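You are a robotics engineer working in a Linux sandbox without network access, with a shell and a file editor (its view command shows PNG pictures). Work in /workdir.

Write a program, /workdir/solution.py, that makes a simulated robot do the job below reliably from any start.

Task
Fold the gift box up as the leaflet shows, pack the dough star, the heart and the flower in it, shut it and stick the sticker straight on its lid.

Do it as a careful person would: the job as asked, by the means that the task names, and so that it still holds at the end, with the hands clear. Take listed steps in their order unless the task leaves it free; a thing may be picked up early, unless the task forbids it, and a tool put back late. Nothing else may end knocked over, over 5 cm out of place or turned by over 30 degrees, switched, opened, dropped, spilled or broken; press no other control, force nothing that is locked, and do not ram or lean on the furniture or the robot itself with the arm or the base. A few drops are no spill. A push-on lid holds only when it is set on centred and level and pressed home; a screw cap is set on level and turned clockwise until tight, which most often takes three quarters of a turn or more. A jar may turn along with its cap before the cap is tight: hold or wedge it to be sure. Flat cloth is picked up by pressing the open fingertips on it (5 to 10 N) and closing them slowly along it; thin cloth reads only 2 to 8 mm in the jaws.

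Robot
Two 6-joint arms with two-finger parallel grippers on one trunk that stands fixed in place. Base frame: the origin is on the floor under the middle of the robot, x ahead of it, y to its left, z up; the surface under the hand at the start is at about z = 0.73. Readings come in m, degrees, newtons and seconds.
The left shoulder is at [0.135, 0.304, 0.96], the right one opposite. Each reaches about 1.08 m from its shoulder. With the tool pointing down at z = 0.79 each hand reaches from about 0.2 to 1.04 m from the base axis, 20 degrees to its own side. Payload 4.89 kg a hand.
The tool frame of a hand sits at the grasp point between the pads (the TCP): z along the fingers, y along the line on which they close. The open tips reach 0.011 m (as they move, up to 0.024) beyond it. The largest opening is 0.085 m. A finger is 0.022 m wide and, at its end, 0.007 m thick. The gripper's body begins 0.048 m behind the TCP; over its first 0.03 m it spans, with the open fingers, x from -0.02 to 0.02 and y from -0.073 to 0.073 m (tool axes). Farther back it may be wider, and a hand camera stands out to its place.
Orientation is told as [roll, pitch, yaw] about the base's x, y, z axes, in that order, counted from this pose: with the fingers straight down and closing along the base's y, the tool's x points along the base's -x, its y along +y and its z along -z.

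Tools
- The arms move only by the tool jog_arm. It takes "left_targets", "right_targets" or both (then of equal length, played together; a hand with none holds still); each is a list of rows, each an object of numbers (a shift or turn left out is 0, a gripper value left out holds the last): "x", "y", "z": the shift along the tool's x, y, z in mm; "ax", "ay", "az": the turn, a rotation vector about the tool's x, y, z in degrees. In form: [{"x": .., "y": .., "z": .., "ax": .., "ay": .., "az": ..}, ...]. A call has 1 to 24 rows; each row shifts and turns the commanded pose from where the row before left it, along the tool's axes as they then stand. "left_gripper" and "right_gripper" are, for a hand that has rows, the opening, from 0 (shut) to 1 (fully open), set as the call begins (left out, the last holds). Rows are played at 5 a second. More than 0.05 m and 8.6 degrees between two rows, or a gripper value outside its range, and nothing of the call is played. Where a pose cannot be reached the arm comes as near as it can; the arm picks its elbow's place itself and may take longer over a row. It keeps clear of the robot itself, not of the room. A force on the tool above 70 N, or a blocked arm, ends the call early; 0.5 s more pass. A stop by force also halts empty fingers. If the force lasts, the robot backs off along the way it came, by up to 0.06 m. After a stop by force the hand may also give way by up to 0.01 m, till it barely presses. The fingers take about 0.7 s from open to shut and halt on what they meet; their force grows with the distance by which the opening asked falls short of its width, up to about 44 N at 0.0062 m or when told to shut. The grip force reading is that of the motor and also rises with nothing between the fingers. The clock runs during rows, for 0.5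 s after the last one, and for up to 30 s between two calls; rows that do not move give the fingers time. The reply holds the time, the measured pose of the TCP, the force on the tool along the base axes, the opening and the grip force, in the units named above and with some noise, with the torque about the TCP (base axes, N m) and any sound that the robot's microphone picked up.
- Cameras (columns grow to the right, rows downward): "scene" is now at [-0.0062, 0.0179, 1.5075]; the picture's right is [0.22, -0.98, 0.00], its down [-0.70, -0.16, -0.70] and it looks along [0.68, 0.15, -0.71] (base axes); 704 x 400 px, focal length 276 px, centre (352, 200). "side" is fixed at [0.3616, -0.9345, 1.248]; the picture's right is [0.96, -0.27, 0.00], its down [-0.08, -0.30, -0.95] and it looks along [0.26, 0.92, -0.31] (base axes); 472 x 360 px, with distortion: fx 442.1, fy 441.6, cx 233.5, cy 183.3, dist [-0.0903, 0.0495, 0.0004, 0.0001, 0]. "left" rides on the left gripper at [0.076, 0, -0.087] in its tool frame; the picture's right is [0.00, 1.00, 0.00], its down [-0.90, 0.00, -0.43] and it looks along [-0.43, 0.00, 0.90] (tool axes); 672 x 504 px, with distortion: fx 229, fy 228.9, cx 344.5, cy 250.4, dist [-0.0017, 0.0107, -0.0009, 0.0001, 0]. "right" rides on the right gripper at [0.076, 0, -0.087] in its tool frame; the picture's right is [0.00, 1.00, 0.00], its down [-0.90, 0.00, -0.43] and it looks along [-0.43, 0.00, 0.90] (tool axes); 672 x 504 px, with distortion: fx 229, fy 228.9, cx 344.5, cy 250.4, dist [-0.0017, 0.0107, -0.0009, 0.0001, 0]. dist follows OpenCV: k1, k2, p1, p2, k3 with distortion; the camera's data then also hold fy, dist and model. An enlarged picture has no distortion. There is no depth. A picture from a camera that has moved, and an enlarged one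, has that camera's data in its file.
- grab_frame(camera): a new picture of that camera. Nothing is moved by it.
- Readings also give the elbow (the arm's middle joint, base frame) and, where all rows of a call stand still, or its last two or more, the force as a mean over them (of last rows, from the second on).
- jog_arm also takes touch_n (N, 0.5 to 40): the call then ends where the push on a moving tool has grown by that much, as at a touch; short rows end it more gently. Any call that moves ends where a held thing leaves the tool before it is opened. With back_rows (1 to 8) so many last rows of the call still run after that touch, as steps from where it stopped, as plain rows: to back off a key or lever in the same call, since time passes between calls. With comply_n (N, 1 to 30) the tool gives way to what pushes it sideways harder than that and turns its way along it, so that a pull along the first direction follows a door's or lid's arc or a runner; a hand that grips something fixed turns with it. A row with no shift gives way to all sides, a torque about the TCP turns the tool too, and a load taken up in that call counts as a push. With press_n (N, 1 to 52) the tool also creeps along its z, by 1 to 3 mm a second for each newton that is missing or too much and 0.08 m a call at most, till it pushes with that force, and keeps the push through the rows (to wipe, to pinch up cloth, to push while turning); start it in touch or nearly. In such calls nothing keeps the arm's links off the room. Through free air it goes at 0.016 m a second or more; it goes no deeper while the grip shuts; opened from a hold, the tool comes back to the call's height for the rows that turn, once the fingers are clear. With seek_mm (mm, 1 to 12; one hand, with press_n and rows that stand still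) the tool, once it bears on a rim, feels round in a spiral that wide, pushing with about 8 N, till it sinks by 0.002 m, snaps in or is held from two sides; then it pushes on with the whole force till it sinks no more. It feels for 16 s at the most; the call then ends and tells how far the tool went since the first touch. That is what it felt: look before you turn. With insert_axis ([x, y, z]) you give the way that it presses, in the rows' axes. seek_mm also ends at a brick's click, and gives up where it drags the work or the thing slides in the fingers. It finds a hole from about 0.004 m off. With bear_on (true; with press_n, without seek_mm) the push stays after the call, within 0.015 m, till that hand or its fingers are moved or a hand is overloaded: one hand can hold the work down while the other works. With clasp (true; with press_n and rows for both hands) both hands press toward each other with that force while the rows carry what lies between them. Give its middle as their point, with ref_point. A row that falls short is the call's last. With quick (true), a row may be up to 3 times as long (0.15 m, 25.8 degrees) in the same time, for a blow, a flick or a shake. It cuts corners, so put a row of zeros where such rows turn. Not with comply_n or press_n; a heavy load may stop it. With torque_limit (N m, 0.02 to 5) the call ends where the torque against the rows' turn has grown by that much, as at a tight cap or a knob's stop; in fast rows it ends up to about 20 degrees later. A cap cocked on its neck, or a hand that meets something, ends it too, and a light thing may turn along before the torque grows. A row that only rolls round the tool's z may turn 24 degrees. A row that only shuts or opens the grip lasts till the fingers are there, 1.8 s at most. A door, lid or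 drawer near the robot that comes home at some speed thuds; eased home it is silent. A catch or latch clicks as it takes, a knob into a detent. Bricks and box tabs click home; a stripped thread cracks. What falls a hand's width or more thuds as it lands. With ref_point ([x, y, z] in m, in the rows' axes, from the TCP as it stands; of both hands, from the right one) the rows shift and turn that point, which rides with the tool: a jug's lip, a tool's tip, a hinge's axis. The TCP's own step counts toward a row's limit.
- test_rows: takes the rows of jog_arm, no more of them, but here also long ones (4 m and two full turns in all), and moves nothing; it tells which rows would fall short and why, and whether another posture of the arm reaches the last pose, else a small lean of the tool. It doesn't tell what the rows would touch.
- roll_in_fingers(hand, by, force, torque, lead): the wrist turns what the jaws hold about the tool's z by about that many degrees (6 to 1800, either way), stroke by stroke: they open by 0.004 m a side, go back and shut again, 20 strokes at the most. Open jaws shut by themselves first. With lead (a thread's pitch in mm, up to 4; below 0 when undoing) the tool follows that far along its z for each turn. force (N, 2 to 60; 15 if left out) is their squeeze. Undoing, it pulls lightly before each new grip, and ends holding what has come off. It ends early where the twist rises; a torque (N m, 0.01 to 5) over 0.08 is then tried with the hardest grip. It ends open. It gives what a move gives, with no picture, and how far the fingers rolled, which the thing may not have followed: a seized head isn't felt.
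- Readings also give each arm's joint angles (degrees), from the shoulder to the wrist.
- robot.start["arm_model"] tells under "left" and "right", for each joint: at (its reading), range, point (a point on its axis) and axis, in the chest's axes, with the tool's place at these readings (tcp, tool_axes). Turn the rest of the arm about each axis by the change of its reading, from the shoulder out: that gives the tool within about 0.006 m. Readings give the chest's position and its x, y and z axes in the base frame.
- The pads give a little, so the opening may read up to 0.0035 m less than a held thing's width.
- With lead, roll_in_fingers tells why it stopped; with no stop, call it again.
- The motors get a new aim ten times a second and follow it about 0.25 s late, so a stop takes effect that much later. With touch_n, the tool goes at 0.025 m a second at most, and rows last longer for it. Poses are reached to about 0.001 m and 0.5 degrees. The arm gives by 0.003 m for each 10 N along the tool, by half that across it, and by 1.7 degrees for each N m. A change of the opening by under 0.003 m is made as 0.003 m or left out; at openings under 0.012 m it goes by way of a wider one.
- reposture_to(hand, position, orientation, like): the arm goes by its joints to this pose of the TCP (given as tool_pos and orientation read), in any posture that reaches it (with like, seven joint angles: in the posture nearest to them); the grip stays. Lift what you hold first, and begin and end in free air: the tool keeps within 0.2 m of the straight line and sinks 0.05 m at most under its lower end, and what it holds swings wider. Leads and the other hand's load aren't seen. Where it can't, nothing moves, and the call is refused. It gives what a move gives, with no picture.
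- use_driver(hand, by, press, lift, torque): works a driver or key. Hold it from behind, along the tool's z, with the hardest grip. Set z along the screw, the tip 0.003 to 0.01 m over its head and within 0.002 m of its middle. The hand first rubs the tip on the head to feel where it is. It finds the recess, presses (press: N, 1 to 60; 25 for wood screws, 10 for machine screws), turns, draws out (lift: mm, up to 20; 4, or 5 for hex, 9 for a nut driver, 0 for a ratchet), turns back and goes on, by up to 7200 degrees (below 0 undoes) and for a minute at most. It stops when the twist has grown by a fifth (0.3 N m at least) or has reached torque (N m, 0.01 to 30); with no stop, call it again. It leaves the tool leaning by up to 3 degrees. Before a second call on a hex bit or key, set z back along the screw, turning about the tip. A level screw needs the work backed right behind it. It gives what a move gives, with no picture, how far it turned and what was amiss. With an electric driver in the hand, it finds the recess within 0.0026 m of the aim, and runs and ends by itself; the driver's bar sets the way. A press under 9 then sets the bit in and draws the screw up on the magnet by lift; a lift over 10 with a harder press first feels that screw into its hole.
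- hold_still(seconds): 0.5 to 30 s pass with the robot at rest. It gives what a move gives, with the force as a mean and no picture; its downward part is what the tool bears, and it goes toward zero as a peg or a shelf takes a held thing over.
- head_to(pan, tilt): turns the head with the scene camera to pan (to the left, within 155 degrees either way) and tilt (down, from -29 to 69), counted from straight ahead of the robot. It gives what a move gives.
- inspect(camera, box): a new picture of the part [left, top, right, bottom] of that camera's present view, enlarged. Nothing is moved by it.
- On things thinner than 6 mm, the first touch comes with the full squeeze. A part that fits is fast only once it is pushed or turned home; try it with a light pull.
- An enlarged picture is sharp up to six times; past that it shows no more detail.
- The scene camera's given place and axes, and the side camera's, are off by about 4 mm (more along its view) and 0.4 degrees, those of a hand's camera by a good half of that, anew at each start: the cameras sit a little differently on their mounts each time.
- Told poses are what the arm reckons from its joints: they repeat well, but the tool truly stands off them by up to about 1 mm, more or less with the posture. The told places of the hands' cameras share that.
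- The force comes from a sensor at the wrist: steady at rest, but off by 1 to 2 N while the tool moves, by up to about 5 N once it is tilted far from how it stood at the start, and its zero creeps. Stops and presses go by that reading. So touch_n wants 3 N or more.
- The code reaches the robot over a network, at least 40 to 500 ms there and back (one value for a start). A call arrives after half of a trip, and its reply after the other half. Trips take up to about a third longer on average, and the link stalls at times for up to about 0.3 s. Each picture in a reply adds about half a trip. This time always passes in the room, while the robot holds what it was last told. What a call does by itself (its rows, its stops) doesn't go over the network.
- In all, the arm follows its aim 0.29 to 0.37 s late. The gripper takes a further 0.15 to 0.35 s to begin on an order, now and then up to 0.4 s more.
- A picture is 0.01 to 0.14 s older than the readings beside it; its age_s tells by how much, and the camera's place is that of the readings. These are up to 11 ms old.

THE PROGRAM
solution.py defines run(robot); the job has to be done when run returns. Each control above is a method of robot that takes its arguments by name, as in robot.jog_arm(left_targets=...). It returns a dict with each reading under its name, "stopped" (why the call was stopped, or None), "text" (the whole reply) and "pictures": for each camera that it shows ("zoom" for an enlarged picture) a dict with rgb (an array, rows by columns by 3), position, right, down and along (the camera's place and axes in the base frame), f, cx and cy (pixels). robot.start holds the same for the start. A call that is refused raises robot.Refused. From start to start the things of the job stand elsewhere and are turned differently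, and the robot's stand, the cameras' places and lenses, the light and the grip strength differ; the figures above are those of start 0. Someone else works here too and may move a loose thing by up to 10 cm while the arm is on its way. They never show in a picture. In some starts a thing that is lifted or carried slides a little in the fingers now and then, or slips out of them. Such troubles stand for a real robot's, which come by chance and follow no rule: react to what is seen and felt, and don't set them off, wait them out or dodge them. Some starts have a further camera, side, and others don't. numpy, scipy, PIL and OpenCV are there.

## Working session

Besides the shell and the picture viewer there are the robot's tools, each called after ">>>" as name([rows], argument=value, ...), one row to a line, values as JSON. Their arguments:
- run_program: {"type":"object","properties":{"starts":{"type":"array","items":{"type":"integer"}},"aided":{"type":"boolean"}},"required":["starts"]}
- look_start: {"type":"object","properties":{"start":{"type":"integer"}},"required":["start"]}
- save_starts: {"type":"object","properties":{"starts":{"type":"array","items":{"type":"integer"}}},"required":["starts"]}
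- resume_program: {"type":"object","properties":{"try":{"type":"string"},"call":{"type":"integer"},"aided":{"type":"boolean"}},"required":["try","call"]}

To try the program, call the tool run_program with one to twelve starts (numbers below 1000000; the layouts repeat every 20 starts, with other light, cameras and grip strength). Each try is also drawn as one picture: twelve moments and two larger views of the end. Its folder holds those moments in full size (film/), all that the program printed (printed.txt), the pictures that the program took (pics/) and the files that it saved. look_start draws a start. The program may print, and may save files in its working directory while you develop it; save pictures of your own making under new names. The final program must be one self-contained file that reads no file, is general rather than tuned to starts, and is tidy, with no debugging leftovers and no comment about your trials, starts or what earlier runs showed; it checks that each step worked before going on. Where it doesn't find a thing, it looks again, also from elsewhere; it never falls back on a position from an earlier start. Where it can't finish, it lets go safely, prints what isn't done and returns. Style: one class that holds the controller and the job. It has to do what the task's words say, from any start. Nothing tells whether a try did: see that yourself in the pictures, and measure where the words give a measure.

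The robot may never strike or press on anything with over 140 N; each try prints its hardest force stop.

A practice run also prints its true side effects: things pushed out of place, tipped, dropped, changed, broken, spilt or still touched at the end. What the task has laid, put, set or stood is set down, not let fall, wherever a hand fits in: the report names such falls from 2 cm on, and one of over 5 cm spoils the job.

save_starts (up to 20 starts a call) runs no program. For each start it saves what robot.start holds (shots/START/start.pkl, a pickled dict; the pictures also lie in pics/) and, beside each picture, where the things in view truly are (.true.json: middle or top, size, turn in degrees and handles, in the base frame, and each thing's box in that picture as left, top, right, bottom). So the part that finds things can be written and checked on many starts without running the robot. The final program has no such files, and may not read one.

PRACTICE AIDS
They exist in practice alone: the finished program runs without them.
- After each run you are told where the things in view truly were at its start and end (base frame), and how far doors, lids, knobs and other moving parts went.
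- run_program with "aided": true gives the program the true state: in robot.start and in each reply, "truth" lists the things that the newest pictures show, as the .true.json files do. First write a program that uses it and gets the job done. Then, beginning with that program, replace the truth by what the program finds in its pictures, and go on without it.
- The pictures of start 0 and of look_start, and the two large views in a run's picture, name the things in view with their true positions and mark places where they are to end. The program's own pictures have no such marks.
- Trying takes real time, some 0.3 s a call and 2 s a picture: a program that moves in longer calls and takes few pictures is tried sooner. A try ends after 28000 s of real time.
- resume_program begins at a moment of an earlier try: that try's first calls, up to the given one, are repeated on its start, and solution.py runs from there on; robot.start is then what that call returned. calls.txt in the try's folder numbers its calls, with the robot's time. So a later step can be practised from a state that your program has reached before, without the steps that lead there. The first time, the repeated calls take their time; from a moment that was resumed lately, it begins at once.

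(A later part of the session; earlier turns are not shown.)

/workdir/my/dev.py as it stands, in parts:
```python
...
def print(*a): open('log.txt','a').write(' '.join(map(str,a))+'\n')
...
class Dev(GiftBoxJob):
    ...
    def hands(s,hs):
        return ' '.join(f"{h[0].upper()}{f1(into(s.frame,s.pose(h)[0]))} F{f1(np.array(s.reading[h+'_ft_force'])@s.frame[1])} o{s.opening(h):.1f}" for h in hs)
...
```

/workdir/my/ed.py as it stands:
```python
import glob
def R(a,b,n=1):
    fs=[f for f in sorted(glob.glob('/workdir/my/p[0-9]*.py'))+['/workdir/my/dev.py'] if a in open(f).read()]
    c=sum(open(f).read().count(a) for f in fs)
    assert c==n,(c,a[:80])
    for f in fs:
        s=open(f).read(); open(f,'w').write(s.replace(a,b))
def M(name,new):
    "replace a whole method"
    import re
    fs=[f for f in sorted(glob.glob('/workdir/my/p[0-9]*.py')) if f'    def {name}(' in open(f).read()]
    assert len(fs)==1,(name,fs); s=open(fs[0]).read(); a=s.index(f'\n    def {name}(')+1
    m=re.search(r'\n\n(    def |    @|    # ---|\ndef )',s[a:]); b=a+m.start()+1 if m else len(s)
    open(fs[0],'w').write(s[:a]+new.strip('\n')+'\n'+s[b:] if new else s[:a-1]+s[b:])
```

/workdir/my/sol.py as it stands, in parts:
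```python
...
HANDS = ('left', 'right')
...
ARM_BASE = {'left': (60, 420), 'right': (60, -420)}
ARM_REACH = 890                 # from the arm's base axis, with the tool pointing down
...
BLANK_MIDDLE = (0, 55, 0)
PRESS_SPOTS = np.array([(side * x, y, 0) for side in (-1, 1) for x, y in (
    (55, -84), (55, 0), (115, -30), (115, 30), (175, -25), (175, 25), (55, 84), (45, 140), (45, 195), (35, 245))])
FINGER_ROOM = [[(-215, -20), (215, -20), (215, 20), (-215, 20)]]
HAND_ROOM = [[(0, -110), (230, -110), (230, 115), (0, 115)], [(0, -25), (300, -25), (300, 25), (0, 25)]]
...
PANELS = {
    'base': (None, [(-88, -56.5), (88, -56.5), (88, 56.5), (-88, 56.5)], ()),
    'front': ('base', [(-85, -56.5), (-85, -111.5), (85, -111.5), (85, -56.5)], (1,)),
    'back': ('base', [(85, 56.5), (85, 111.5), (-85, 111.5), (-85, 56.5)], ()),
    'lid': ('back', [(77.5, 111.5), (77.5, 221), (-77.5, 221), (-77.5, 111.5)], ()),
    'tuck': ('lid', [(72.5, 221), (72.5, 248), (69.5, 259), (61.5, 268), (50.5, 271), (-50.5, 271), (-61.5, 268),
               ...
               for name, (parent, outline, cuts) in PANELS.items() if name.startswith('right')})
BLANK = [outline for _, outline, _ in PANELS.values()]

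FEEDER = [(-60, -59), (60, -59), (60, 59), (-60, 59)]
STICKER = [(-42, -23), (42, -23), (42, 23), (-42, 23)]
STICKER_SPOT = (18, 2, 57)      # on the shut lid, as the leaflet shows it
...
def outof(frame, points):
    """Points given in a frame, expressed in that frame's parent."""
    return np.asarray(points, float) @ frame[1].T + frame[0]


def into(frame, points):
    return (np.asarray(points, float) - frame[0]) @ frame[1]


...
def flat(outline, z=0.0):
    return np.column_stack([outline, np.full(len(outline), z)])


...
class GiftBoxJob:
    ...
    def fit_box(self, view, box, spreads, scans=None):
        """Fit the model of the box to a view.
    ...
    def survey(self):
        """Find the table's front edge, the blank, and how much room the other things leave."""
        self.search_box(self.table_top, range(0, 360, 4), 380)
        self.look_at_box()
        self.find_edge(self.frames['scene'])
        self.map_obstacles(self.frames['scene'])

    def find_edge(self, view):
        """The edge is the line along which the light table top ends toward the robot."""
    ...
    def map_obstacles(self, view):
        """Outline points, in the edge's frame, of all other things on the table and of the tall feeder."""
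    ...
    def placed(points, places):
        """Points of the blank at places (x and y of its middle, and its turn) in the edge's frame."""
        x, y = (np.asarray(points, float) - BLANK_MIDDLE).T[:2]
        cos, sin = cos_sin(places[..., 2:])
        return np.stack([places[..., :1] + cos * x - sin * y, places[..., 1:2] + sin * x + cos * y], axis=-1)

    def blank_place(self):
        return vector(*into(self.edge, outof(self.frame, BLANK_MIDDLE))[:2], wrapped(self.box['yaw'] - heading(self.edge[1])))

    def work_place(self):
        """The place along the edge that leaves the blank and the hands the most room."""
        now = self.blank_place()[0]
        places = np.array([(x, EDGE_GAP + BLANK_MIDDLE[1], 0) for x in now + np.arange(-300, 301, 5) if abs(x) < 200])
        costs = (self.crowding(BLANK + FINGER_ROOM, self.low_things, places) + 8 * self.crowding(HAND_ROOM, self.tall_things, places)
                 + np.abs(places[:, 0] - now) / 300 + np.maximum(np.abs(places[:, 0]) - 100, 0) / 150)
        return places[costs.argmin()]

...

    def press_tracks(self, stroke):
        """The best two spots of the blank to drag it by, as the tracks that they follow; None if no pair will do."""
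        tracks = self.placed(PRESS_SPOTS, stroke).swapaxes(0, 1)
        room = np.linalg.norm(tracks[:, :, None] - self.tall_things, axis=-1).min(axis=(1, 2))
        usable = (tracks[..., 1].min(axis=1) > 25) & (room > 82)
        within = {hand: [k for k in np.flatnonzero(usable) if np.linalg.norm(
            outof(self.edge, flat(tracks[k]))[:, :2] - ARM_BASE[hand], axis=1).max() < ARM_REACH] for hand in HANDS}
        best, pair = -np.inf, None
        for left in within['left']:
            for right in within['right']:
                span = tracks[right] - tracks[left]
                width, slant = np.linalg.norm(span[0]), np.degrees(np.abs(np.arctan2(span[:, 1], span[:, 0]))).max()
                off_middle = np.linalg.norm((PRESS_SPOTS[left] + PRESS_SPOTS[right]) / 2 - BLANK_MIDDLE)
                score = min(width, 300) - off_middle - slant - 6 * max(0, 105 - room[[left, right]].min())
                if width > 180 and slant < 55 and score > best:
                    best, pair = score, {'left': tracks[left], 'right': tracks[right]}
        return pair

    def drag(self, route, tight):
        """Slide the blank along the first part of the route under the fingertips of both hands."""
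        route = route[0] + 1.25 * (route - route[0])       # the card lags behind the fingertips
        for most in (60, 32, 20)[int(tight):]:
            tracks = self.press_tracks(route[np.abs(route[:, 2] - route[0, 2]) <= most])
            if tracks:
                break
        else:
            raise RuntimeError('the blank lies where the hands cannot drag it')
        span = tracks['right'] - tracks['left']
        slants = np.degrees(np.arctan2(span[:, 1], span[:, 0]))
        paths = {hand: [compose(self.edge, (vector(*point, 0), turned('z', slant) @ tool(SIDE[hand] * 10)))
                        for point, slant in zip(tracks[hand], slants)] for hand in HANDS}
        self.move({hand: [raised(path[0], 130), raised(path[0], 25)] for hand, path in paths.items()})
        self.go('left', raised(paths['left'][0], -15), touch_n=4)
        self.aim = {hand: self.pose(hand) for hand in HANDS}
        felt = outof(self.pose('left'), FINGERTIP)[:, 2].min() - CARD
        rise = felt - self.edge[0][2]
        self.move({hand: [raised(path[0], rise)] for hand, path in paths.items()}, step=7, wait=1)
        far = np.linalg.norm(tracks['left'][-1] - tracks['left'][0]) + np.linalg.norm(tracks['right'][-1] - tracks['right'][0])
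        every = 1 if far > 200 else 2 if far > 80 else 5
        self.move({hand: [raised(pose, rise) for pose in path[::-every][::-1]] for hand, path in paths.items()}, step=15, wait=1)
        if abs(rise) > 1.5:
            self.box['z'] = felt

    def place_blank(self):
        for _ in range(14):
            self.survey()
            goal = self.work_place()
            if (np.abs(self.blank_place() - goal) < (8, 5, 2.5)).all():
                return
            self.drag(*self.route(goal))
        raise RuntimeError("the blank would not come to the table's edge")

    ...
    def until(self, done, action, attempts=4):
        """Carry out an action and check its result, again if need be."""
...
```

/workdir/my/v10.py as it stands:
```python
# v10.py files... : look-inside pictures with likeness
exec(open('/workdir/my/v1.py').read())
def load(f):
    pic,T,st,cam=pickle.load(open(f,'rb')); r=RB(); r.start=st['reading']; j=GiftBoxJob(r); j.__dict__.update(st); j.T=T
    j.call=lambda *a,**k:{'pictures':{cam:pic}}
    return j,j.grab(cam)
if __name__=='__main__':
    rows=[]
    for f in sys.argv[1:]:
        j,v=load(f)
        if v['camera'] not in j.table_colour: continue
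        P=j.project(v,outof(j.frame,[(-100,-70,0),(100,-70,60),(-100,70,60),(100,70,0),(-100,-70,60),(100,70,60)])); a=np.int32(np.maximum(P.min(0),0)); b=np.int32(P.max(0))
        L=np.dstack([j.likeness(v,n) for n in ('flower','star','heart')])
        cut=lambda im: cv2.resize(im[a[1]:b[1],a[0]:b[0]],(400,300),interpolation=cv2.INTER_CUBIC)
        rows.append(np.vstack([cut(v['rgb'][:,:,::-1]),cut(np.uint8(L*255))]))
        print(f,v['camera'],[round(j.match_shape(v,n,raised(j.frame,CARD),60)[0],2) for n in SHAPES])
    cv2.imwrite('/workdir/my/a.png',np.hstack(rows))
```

```bash
cd /workdir
python3 - <<'E'
import sys; sys.path.insert(0,'my')
from ed import *
R('''PRESS_SPOTS = np.array([(side * x, y, 0) for side in (-1, 1) for x, y in (
    (55, -84), (55, 0), (115, -30), (115, 30), (175, -25), (175, 25), (55, 84), (45, 140), (45, 195), (35, 245))])
''','''PRESS_SPOTS = np.array([(side * x, y, 0) for side in (-1, 1) for xs, ys in (
    ((20, 50), (-84, -30, 0, 30, 84, 140, 195, 240)), ((115, 170), (-25, 0, 25))) for x, y in product(xs, ys)])
''')
R('''BLANK = [outline for _, outline, _ in PANELS.values()]
''','''BLANK = [outline for _, outline, _ in PANELS.values()]
SLOTS = list(product((-82, 82), (-40, -30, -20, 20, 30, 40)))
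CUTS = np.vstack([SLOTS] + [np.linspace(outline[i], outline[i + 1], 12) for _, outline, cuts in PANELS.values() for i in cuts])
''')
R('''        x, y = (np.asarray(points, float) - BLANK_MIDDLE).T[:2]
''','''        x, y = (np.asarray(points)[:, :2] - BLANK_MIDDLE[:2]).T
''')
M('press_tracks','''
    def press_tracks(self, stroke):
        """The best two spots of the blank to drag it by, as the tracks that they follow; None if no pair will do.

        The fingertips creep over the card, and must not get to a cut in which they could catch.
        """
        def distances(points):
            return np.linalg.norm(tracks[:, :, None] - points, axis=-1).min(axis=(1, 2))

        tracks = self.placed(PRESS_SPOTS, stroke).swapaxes(0, 1)
        room = distances(self.tall_things)
        to_cuts = np.min([distances(self.placed(CUTS, stroke - creep * (stroke - stroke[0]))) for creep in (0.2, 0.45)], axis=0)
        costs = 6 * np.maximum(105 - room, 0) + 12 * np.maximum(24 - to_cuts, 0)
        usable = (tracks[..., 1].min(axis=1) > 25) & (room > 82)
        within = {hand: [k for k in np.flatnonzero(usable) if np.linalg.norm(
            outof(self.edge, flat(tracks[k]))[:, :2] - ARM_BASE[hand], axis=1).max() < ARM_REACH] for hand in HANDS}
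        best, pair = -np.inf, None
        for left, right in product(within['left'], within['right']):
            span = tracks[right] - tracks[left]
            width, slant = np.linalg.norm(span[0]), np.degrees(np.abs(np.arctan2(span[:, 1], span[:, 0]))).max()
            off_middle = np.linalg.norm((PRESS_SPOTS[left] + PRESS_SPOTS[right]) / 2 - BLANK_MIDDLE)
            score = min(width, 300) - off_middle - slant - costs[left] - costs[right]
            if width > 180 and slant < 55 and score > best:
                best, pair = score, {'left': tracks[left], 'right': tracks[right]}
        return pair
''')
R('''    def drag(self, route, tight):
        """Slide the blank along the first part of the route under the fingertips of both hands."""
''','''    def drag(self, attempt):
        """Slide the blank along the first part of its route under the fingertips of both hands."""
        route, tight = self.route(self.work_place())
''')
M('place_blank','''
    def is_placed(self):
        self.survey()
        return (np.abs(self.blank_place() - self.work_place()) < (8, 5, 2.5)).all()

    def place_blank(self):
        if not self.is_placed():
            self.until(self.is_placed, self.drag, 16)
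''')
E
cat > my/v15.py <<'E'
import sys; A=sys.argv[1:]; __name__='x'; exec(open('/workdir/my/v10.py').read())
for d in sorted(sum([glob.glob(f'/workdir/runs/{a}*') for a in A],[])):
  fs=sorted(glob.glob(d+'/p*brin*.pkl')); o=[]
  for k in range(0,len(fs)-2,2):
    j,v=load(fs[k]); j2,z=load(fs[k+1])
    j.box,_=j2.fit_box(z,j2.box,{'x':10,'y':10,'yaw':5}); j.find_edge(v); j.map_obstacles(v)
    goal=j.work_place(); route,tight=j.route(goal)
    route = route[0] + 1.25 * (route - route[0])
    for most in (60,32,20)[int(tight):]:
        st=route[np.abs(route[:, 2] - route[0, 2]) <= most]; tr=j.press_tracks(st)
        if tr: break
    if not tr: o.append('NONE'); continue
    c=[min(np.linalg.norm(t[:,None]-j.placed(CUTS,st-cr*(st-st[0])),axis=-1).min() for cr in(0,.1,.2,.3,.4)) for t in tr.values()]
    o.append('%d>%d '%(st[0,2],st[-1,2])+'/'.join('%d,%d'%tuple(np.round(into(j.frame,outof(j.edge,[*t[0],0]))[:2])) for t in tr.values())+' c%d'%min(c))
  print(d[-7:],' | '.join(o))
E
time python3 my/v15.py 058 066_start32
```

```text
start12 143>116 50,195/-20,-84 c27 | 124>93 20,195/-20,-84 c27 | 101>69 -20,195/20,-84 c27 | 80>50 -50,195/50,-84 c21 | 61>30 -50,195/50,-30 c31 | 38>7 -50,195/115,0 c30 | 13>-3 -115,0/170,0 c30
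start15 -11>2 -170,25/170,25 c27 | -2>0 -170,25/170,25 c27
start16 8>-2 -170,0/170,25 c25
start17 -9>2 -170,25/170,25 c27
start18 -10>2 -115,25/50,195 c24 | -2>0 -170,25/170,25 c27
start19 13>-3 -170,25/170,25 c25 | 2>0 -170,25/170,25 c27
_start2 -151>-94 -20,-30/-50,195 c25 | -109>-54 -20,-84/20,195 c25 | -72>-13 -50,-30/50,195 c31 | -22>5 -170,25/115,0 c27
start32 143>116 50,195/-20,-84 c26 | 123>92 20,195/-20,-84 c27 | 100>69 -20,195/20,-84 c26 | 80>50 -50,195/50,-84 c20 | 60>30 -50,195/50,-30 c31
real	0m6.:00s
user	0m6.821s
sys	0m0.641s
```

```bash
cd /workdir; grep -h "Lbe.*/.*Rbe.*/" runs/05[58]_*/log.txt runs/06[1-6]_*/log.txt | cut -c1-130; grep -A8 "^\[5\]" runs/066_start29/log.txt | cut -c1-200
```

```text
  look q0.84 mv(0.3,0.4,-0.0) err(0.4,-0.3,-0.4) back 90/88 Lbe -15/-28 Rbe -15/-13 | back=88 Lbe=-28 Rbe=-13
  look q0.82 mv(0.0,0.1,0.1) err(0.0,0.3,-0.3) back 88/87 Lbe -13/-24 Rbe -12/-11 | back=87 Lbe=-24 Rbe=-11
  look q0.80 mv(0.6,1.4,-0.4) err(0.0,1.0,-0.2) back 90/88 Lbe -15/-28 Rbe -15/-13 | back=88 Lbe=-28 Rbe=-13
  look q0.82 mv(0.1,0.3,0.1) err(0.8,-0.0,0.5) back 90/88 Lbe -16/-28 Rbe -15/-13 | back=88 Lbe=-28 Rbe=-13
  look q0.82 mv(0.2,0.2,0.1) err(0.8,-0.1,-0.5) back 89/88 Lbe -14/-12 Rbe -14/-12 | back=88 Lbe=-12 Rbe=-12
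  look q0.82 mv(0.8,3.0,-0.9) err(0.4,-0.4,0.2) back 89/88 Lbe -15/-28 Rbe -15/-13 | back=88 Lbe=-28 Rbe=-13
  look q0.62 mv(3.7,-36.8,3.1) err(0.2,0.1,-0.1) back 94/58 Lbe -8/0 Rbe -7/1 | front=92 back=58 lid=45
  look q0.82 mv(0.5,0.5,-0.0) err(-0.7,-1.5,-0.5) back 89/88 Lbe -15/-13 Rbe -14/-13 | back=88 Lbe=-13 Rbe=-13
  look q0.81 mv(0.5,0.4,-0.1) err(-1.9,-0.2,-0.4) back 89/88 Lbe -15/-13 Rbe -15/-13 | back=88 Lbe=-13 Rbe=-13
  look q0.84 mv(0.6,1.4,-0.3) err(0.2,0.1,0.1) back 90/88 Lbe -15/-28 Rbe -15/-13 | back=88 Lbe=-28 Rbe=-13
  look q0.83 mv(0.5,0.1,0.0) err(-0.2,-0.7,-0.3) back 89/88 Lbe -15/-28 Rbe -15/-13 | back=88 Lbe=-28 Rbe=-13
  look q0.82 mv(0.2,0.8,-0.2) err(0.5,-0.5,0.1) back 90/88 Lbe -15/-28 Rbe -15/-13 | back=88 Lbe=-28 Rbe=-13
  look q0.83 mv(0.2,1.1,-0.2) err(-0.2,-0.2,-0.2) back 89/88 Lbe -15/-13 Rbe -15/-13 | back=88 Lbe=-13 Rbe=-13
  look q0.54 mv(5.8,-20.9,0.8) err(-0.6,0.2,0.2) back -10/50 Lbe 9/-0 Rbe 5/1 | back=50 lid=62
  look q0.68 mv(3.0,-7.0,0.0) err(-0.5,1.3,0.2) back 120/51 Lbe -9/-0 Rbe -10/1 | front=76 lid=84 Rwin=-1
  look q0.55 mv(4.1,-18.3,0.7) err(-0.4,-0.6,-0.4) back 103/52 Lbe -9/0 Rbe -9/1 | back=52 lid=63 tuck=-6
  look q0.62 mv(4.7,-16.8,0.7) err(-1.1,-0.7,-0.6) back 106/46 Lbe -9/0 Rbe -12/1 | back=46 lid=75 tuck=-11
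  look q0.83 mv(0.7,1.4,-0.2) err(-0.2,-0.2,0.4) back 91/90 Lbe -22/-20 Rbe -22/-20 | 
  look q0.82 mv(-0.0,0.1,0.1) err(0.2,0.1,0.1) back 90/88 Lbe -15/-28 Rbe -15/-13 | 
  look q0.84 mv(-0.1,0.6,0.1) err(0.7,-1.5,-0.3) back 90/88 Lbe -15/-13 Rbe -15/-13 | back=88 Lbe=-13 Rbe=-13
  look q0.81 mv(0.3,0.7,-0.1) err(0.7,0.4,0.1) back 91/89 Lbe -20/-35 Rbe -19/-18 | back=89 Lbe=-35 Rbe=-18
  look q0.82 mv(0.7,1.5,-0.4) err(-0.6,0.1,-0.4) back 90/88 Lbe -15/-28 Rbe -15/-13 | back=88 Lbe=-28 Rbe=-13
  look q0.82 mv(0.0,2.0,-0.4) err(-0.7,1.2,-0.7) back 94/93 Lbe -30/-52 Rbe -29/-28 | back=93 Lbe=-52 Rbe=-28
  look q0.80 mv(0.3,0.3,0.1) err(-0.0,1.1,-0.2) back 90/88 Lbe -16/-28 Rbe -15/-13 | back=88 Lbe=-28 Rbe=-13
[5] fold the back wall #45 t=110 err(-0.7,1.2,-0.2)
   #59 leave_back_wall:837 R(124.6,-16.3,26.1) F(-0.5,0.3,0.8) o27.2 stopped in row 3 (right hand): the held thing left the tool; the commanded pose is now the measured one 
  look q0.82 mv(0.0,2.0,-0.4) err(-0.7,1.2,-0.7) back 94/93 Lbe -30/-52 Rbe -29/-28 | back=93 Lbe=-52 Rbe=-28
[6] fold the right ears #62 t=167 err(-0.7,1.2,-0.7)
  look q0.69 mv(-1.5,-1.1,0.7) err(0.7,0.3,-0.5) Rfe 98/96 Rbe 93/92 | front=90 back=83 Lbe=-28 Rfe=96 Rbe=92 Rwin=8
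[7] fold the left ears #72 t=201 err(0.7,0.3,-0.5)
  look q0.81 mv(0.4,-1.2,-0.8) err(-0.7,1.5,0.3)  | front=81
  look q0.74 mv(-1.1,-3.2,0.0) err(1.4,2.7,0.3) Lfe 94/92 Lbe 95/164 | front=90 Lfe=92 Lbe=164
[8] start the left crease #85 t=240 err(1.4,2.7,0.3)
```

```bash
cd /workdir; python3 - <<'E'
import sys; sys.path.insert(0,'my')
from ed import *
R('''        except (RuntimeError, self.robot.Refused) as trouble:
            print(f"Stopped:''','''        except Exception as trouble:
            print(f"Stopped:''')
E
my/mk; awk 'length>125{print FILENAME": "FNR": "length}' my/sol.py | wc -l; awk 'length>132{print FNR": "length}' my/sol.py
```

```text
31
658: 133
675: 133
788: 133
816: 133
998: 139
1008: 142
1037: 137
1094: 135
```

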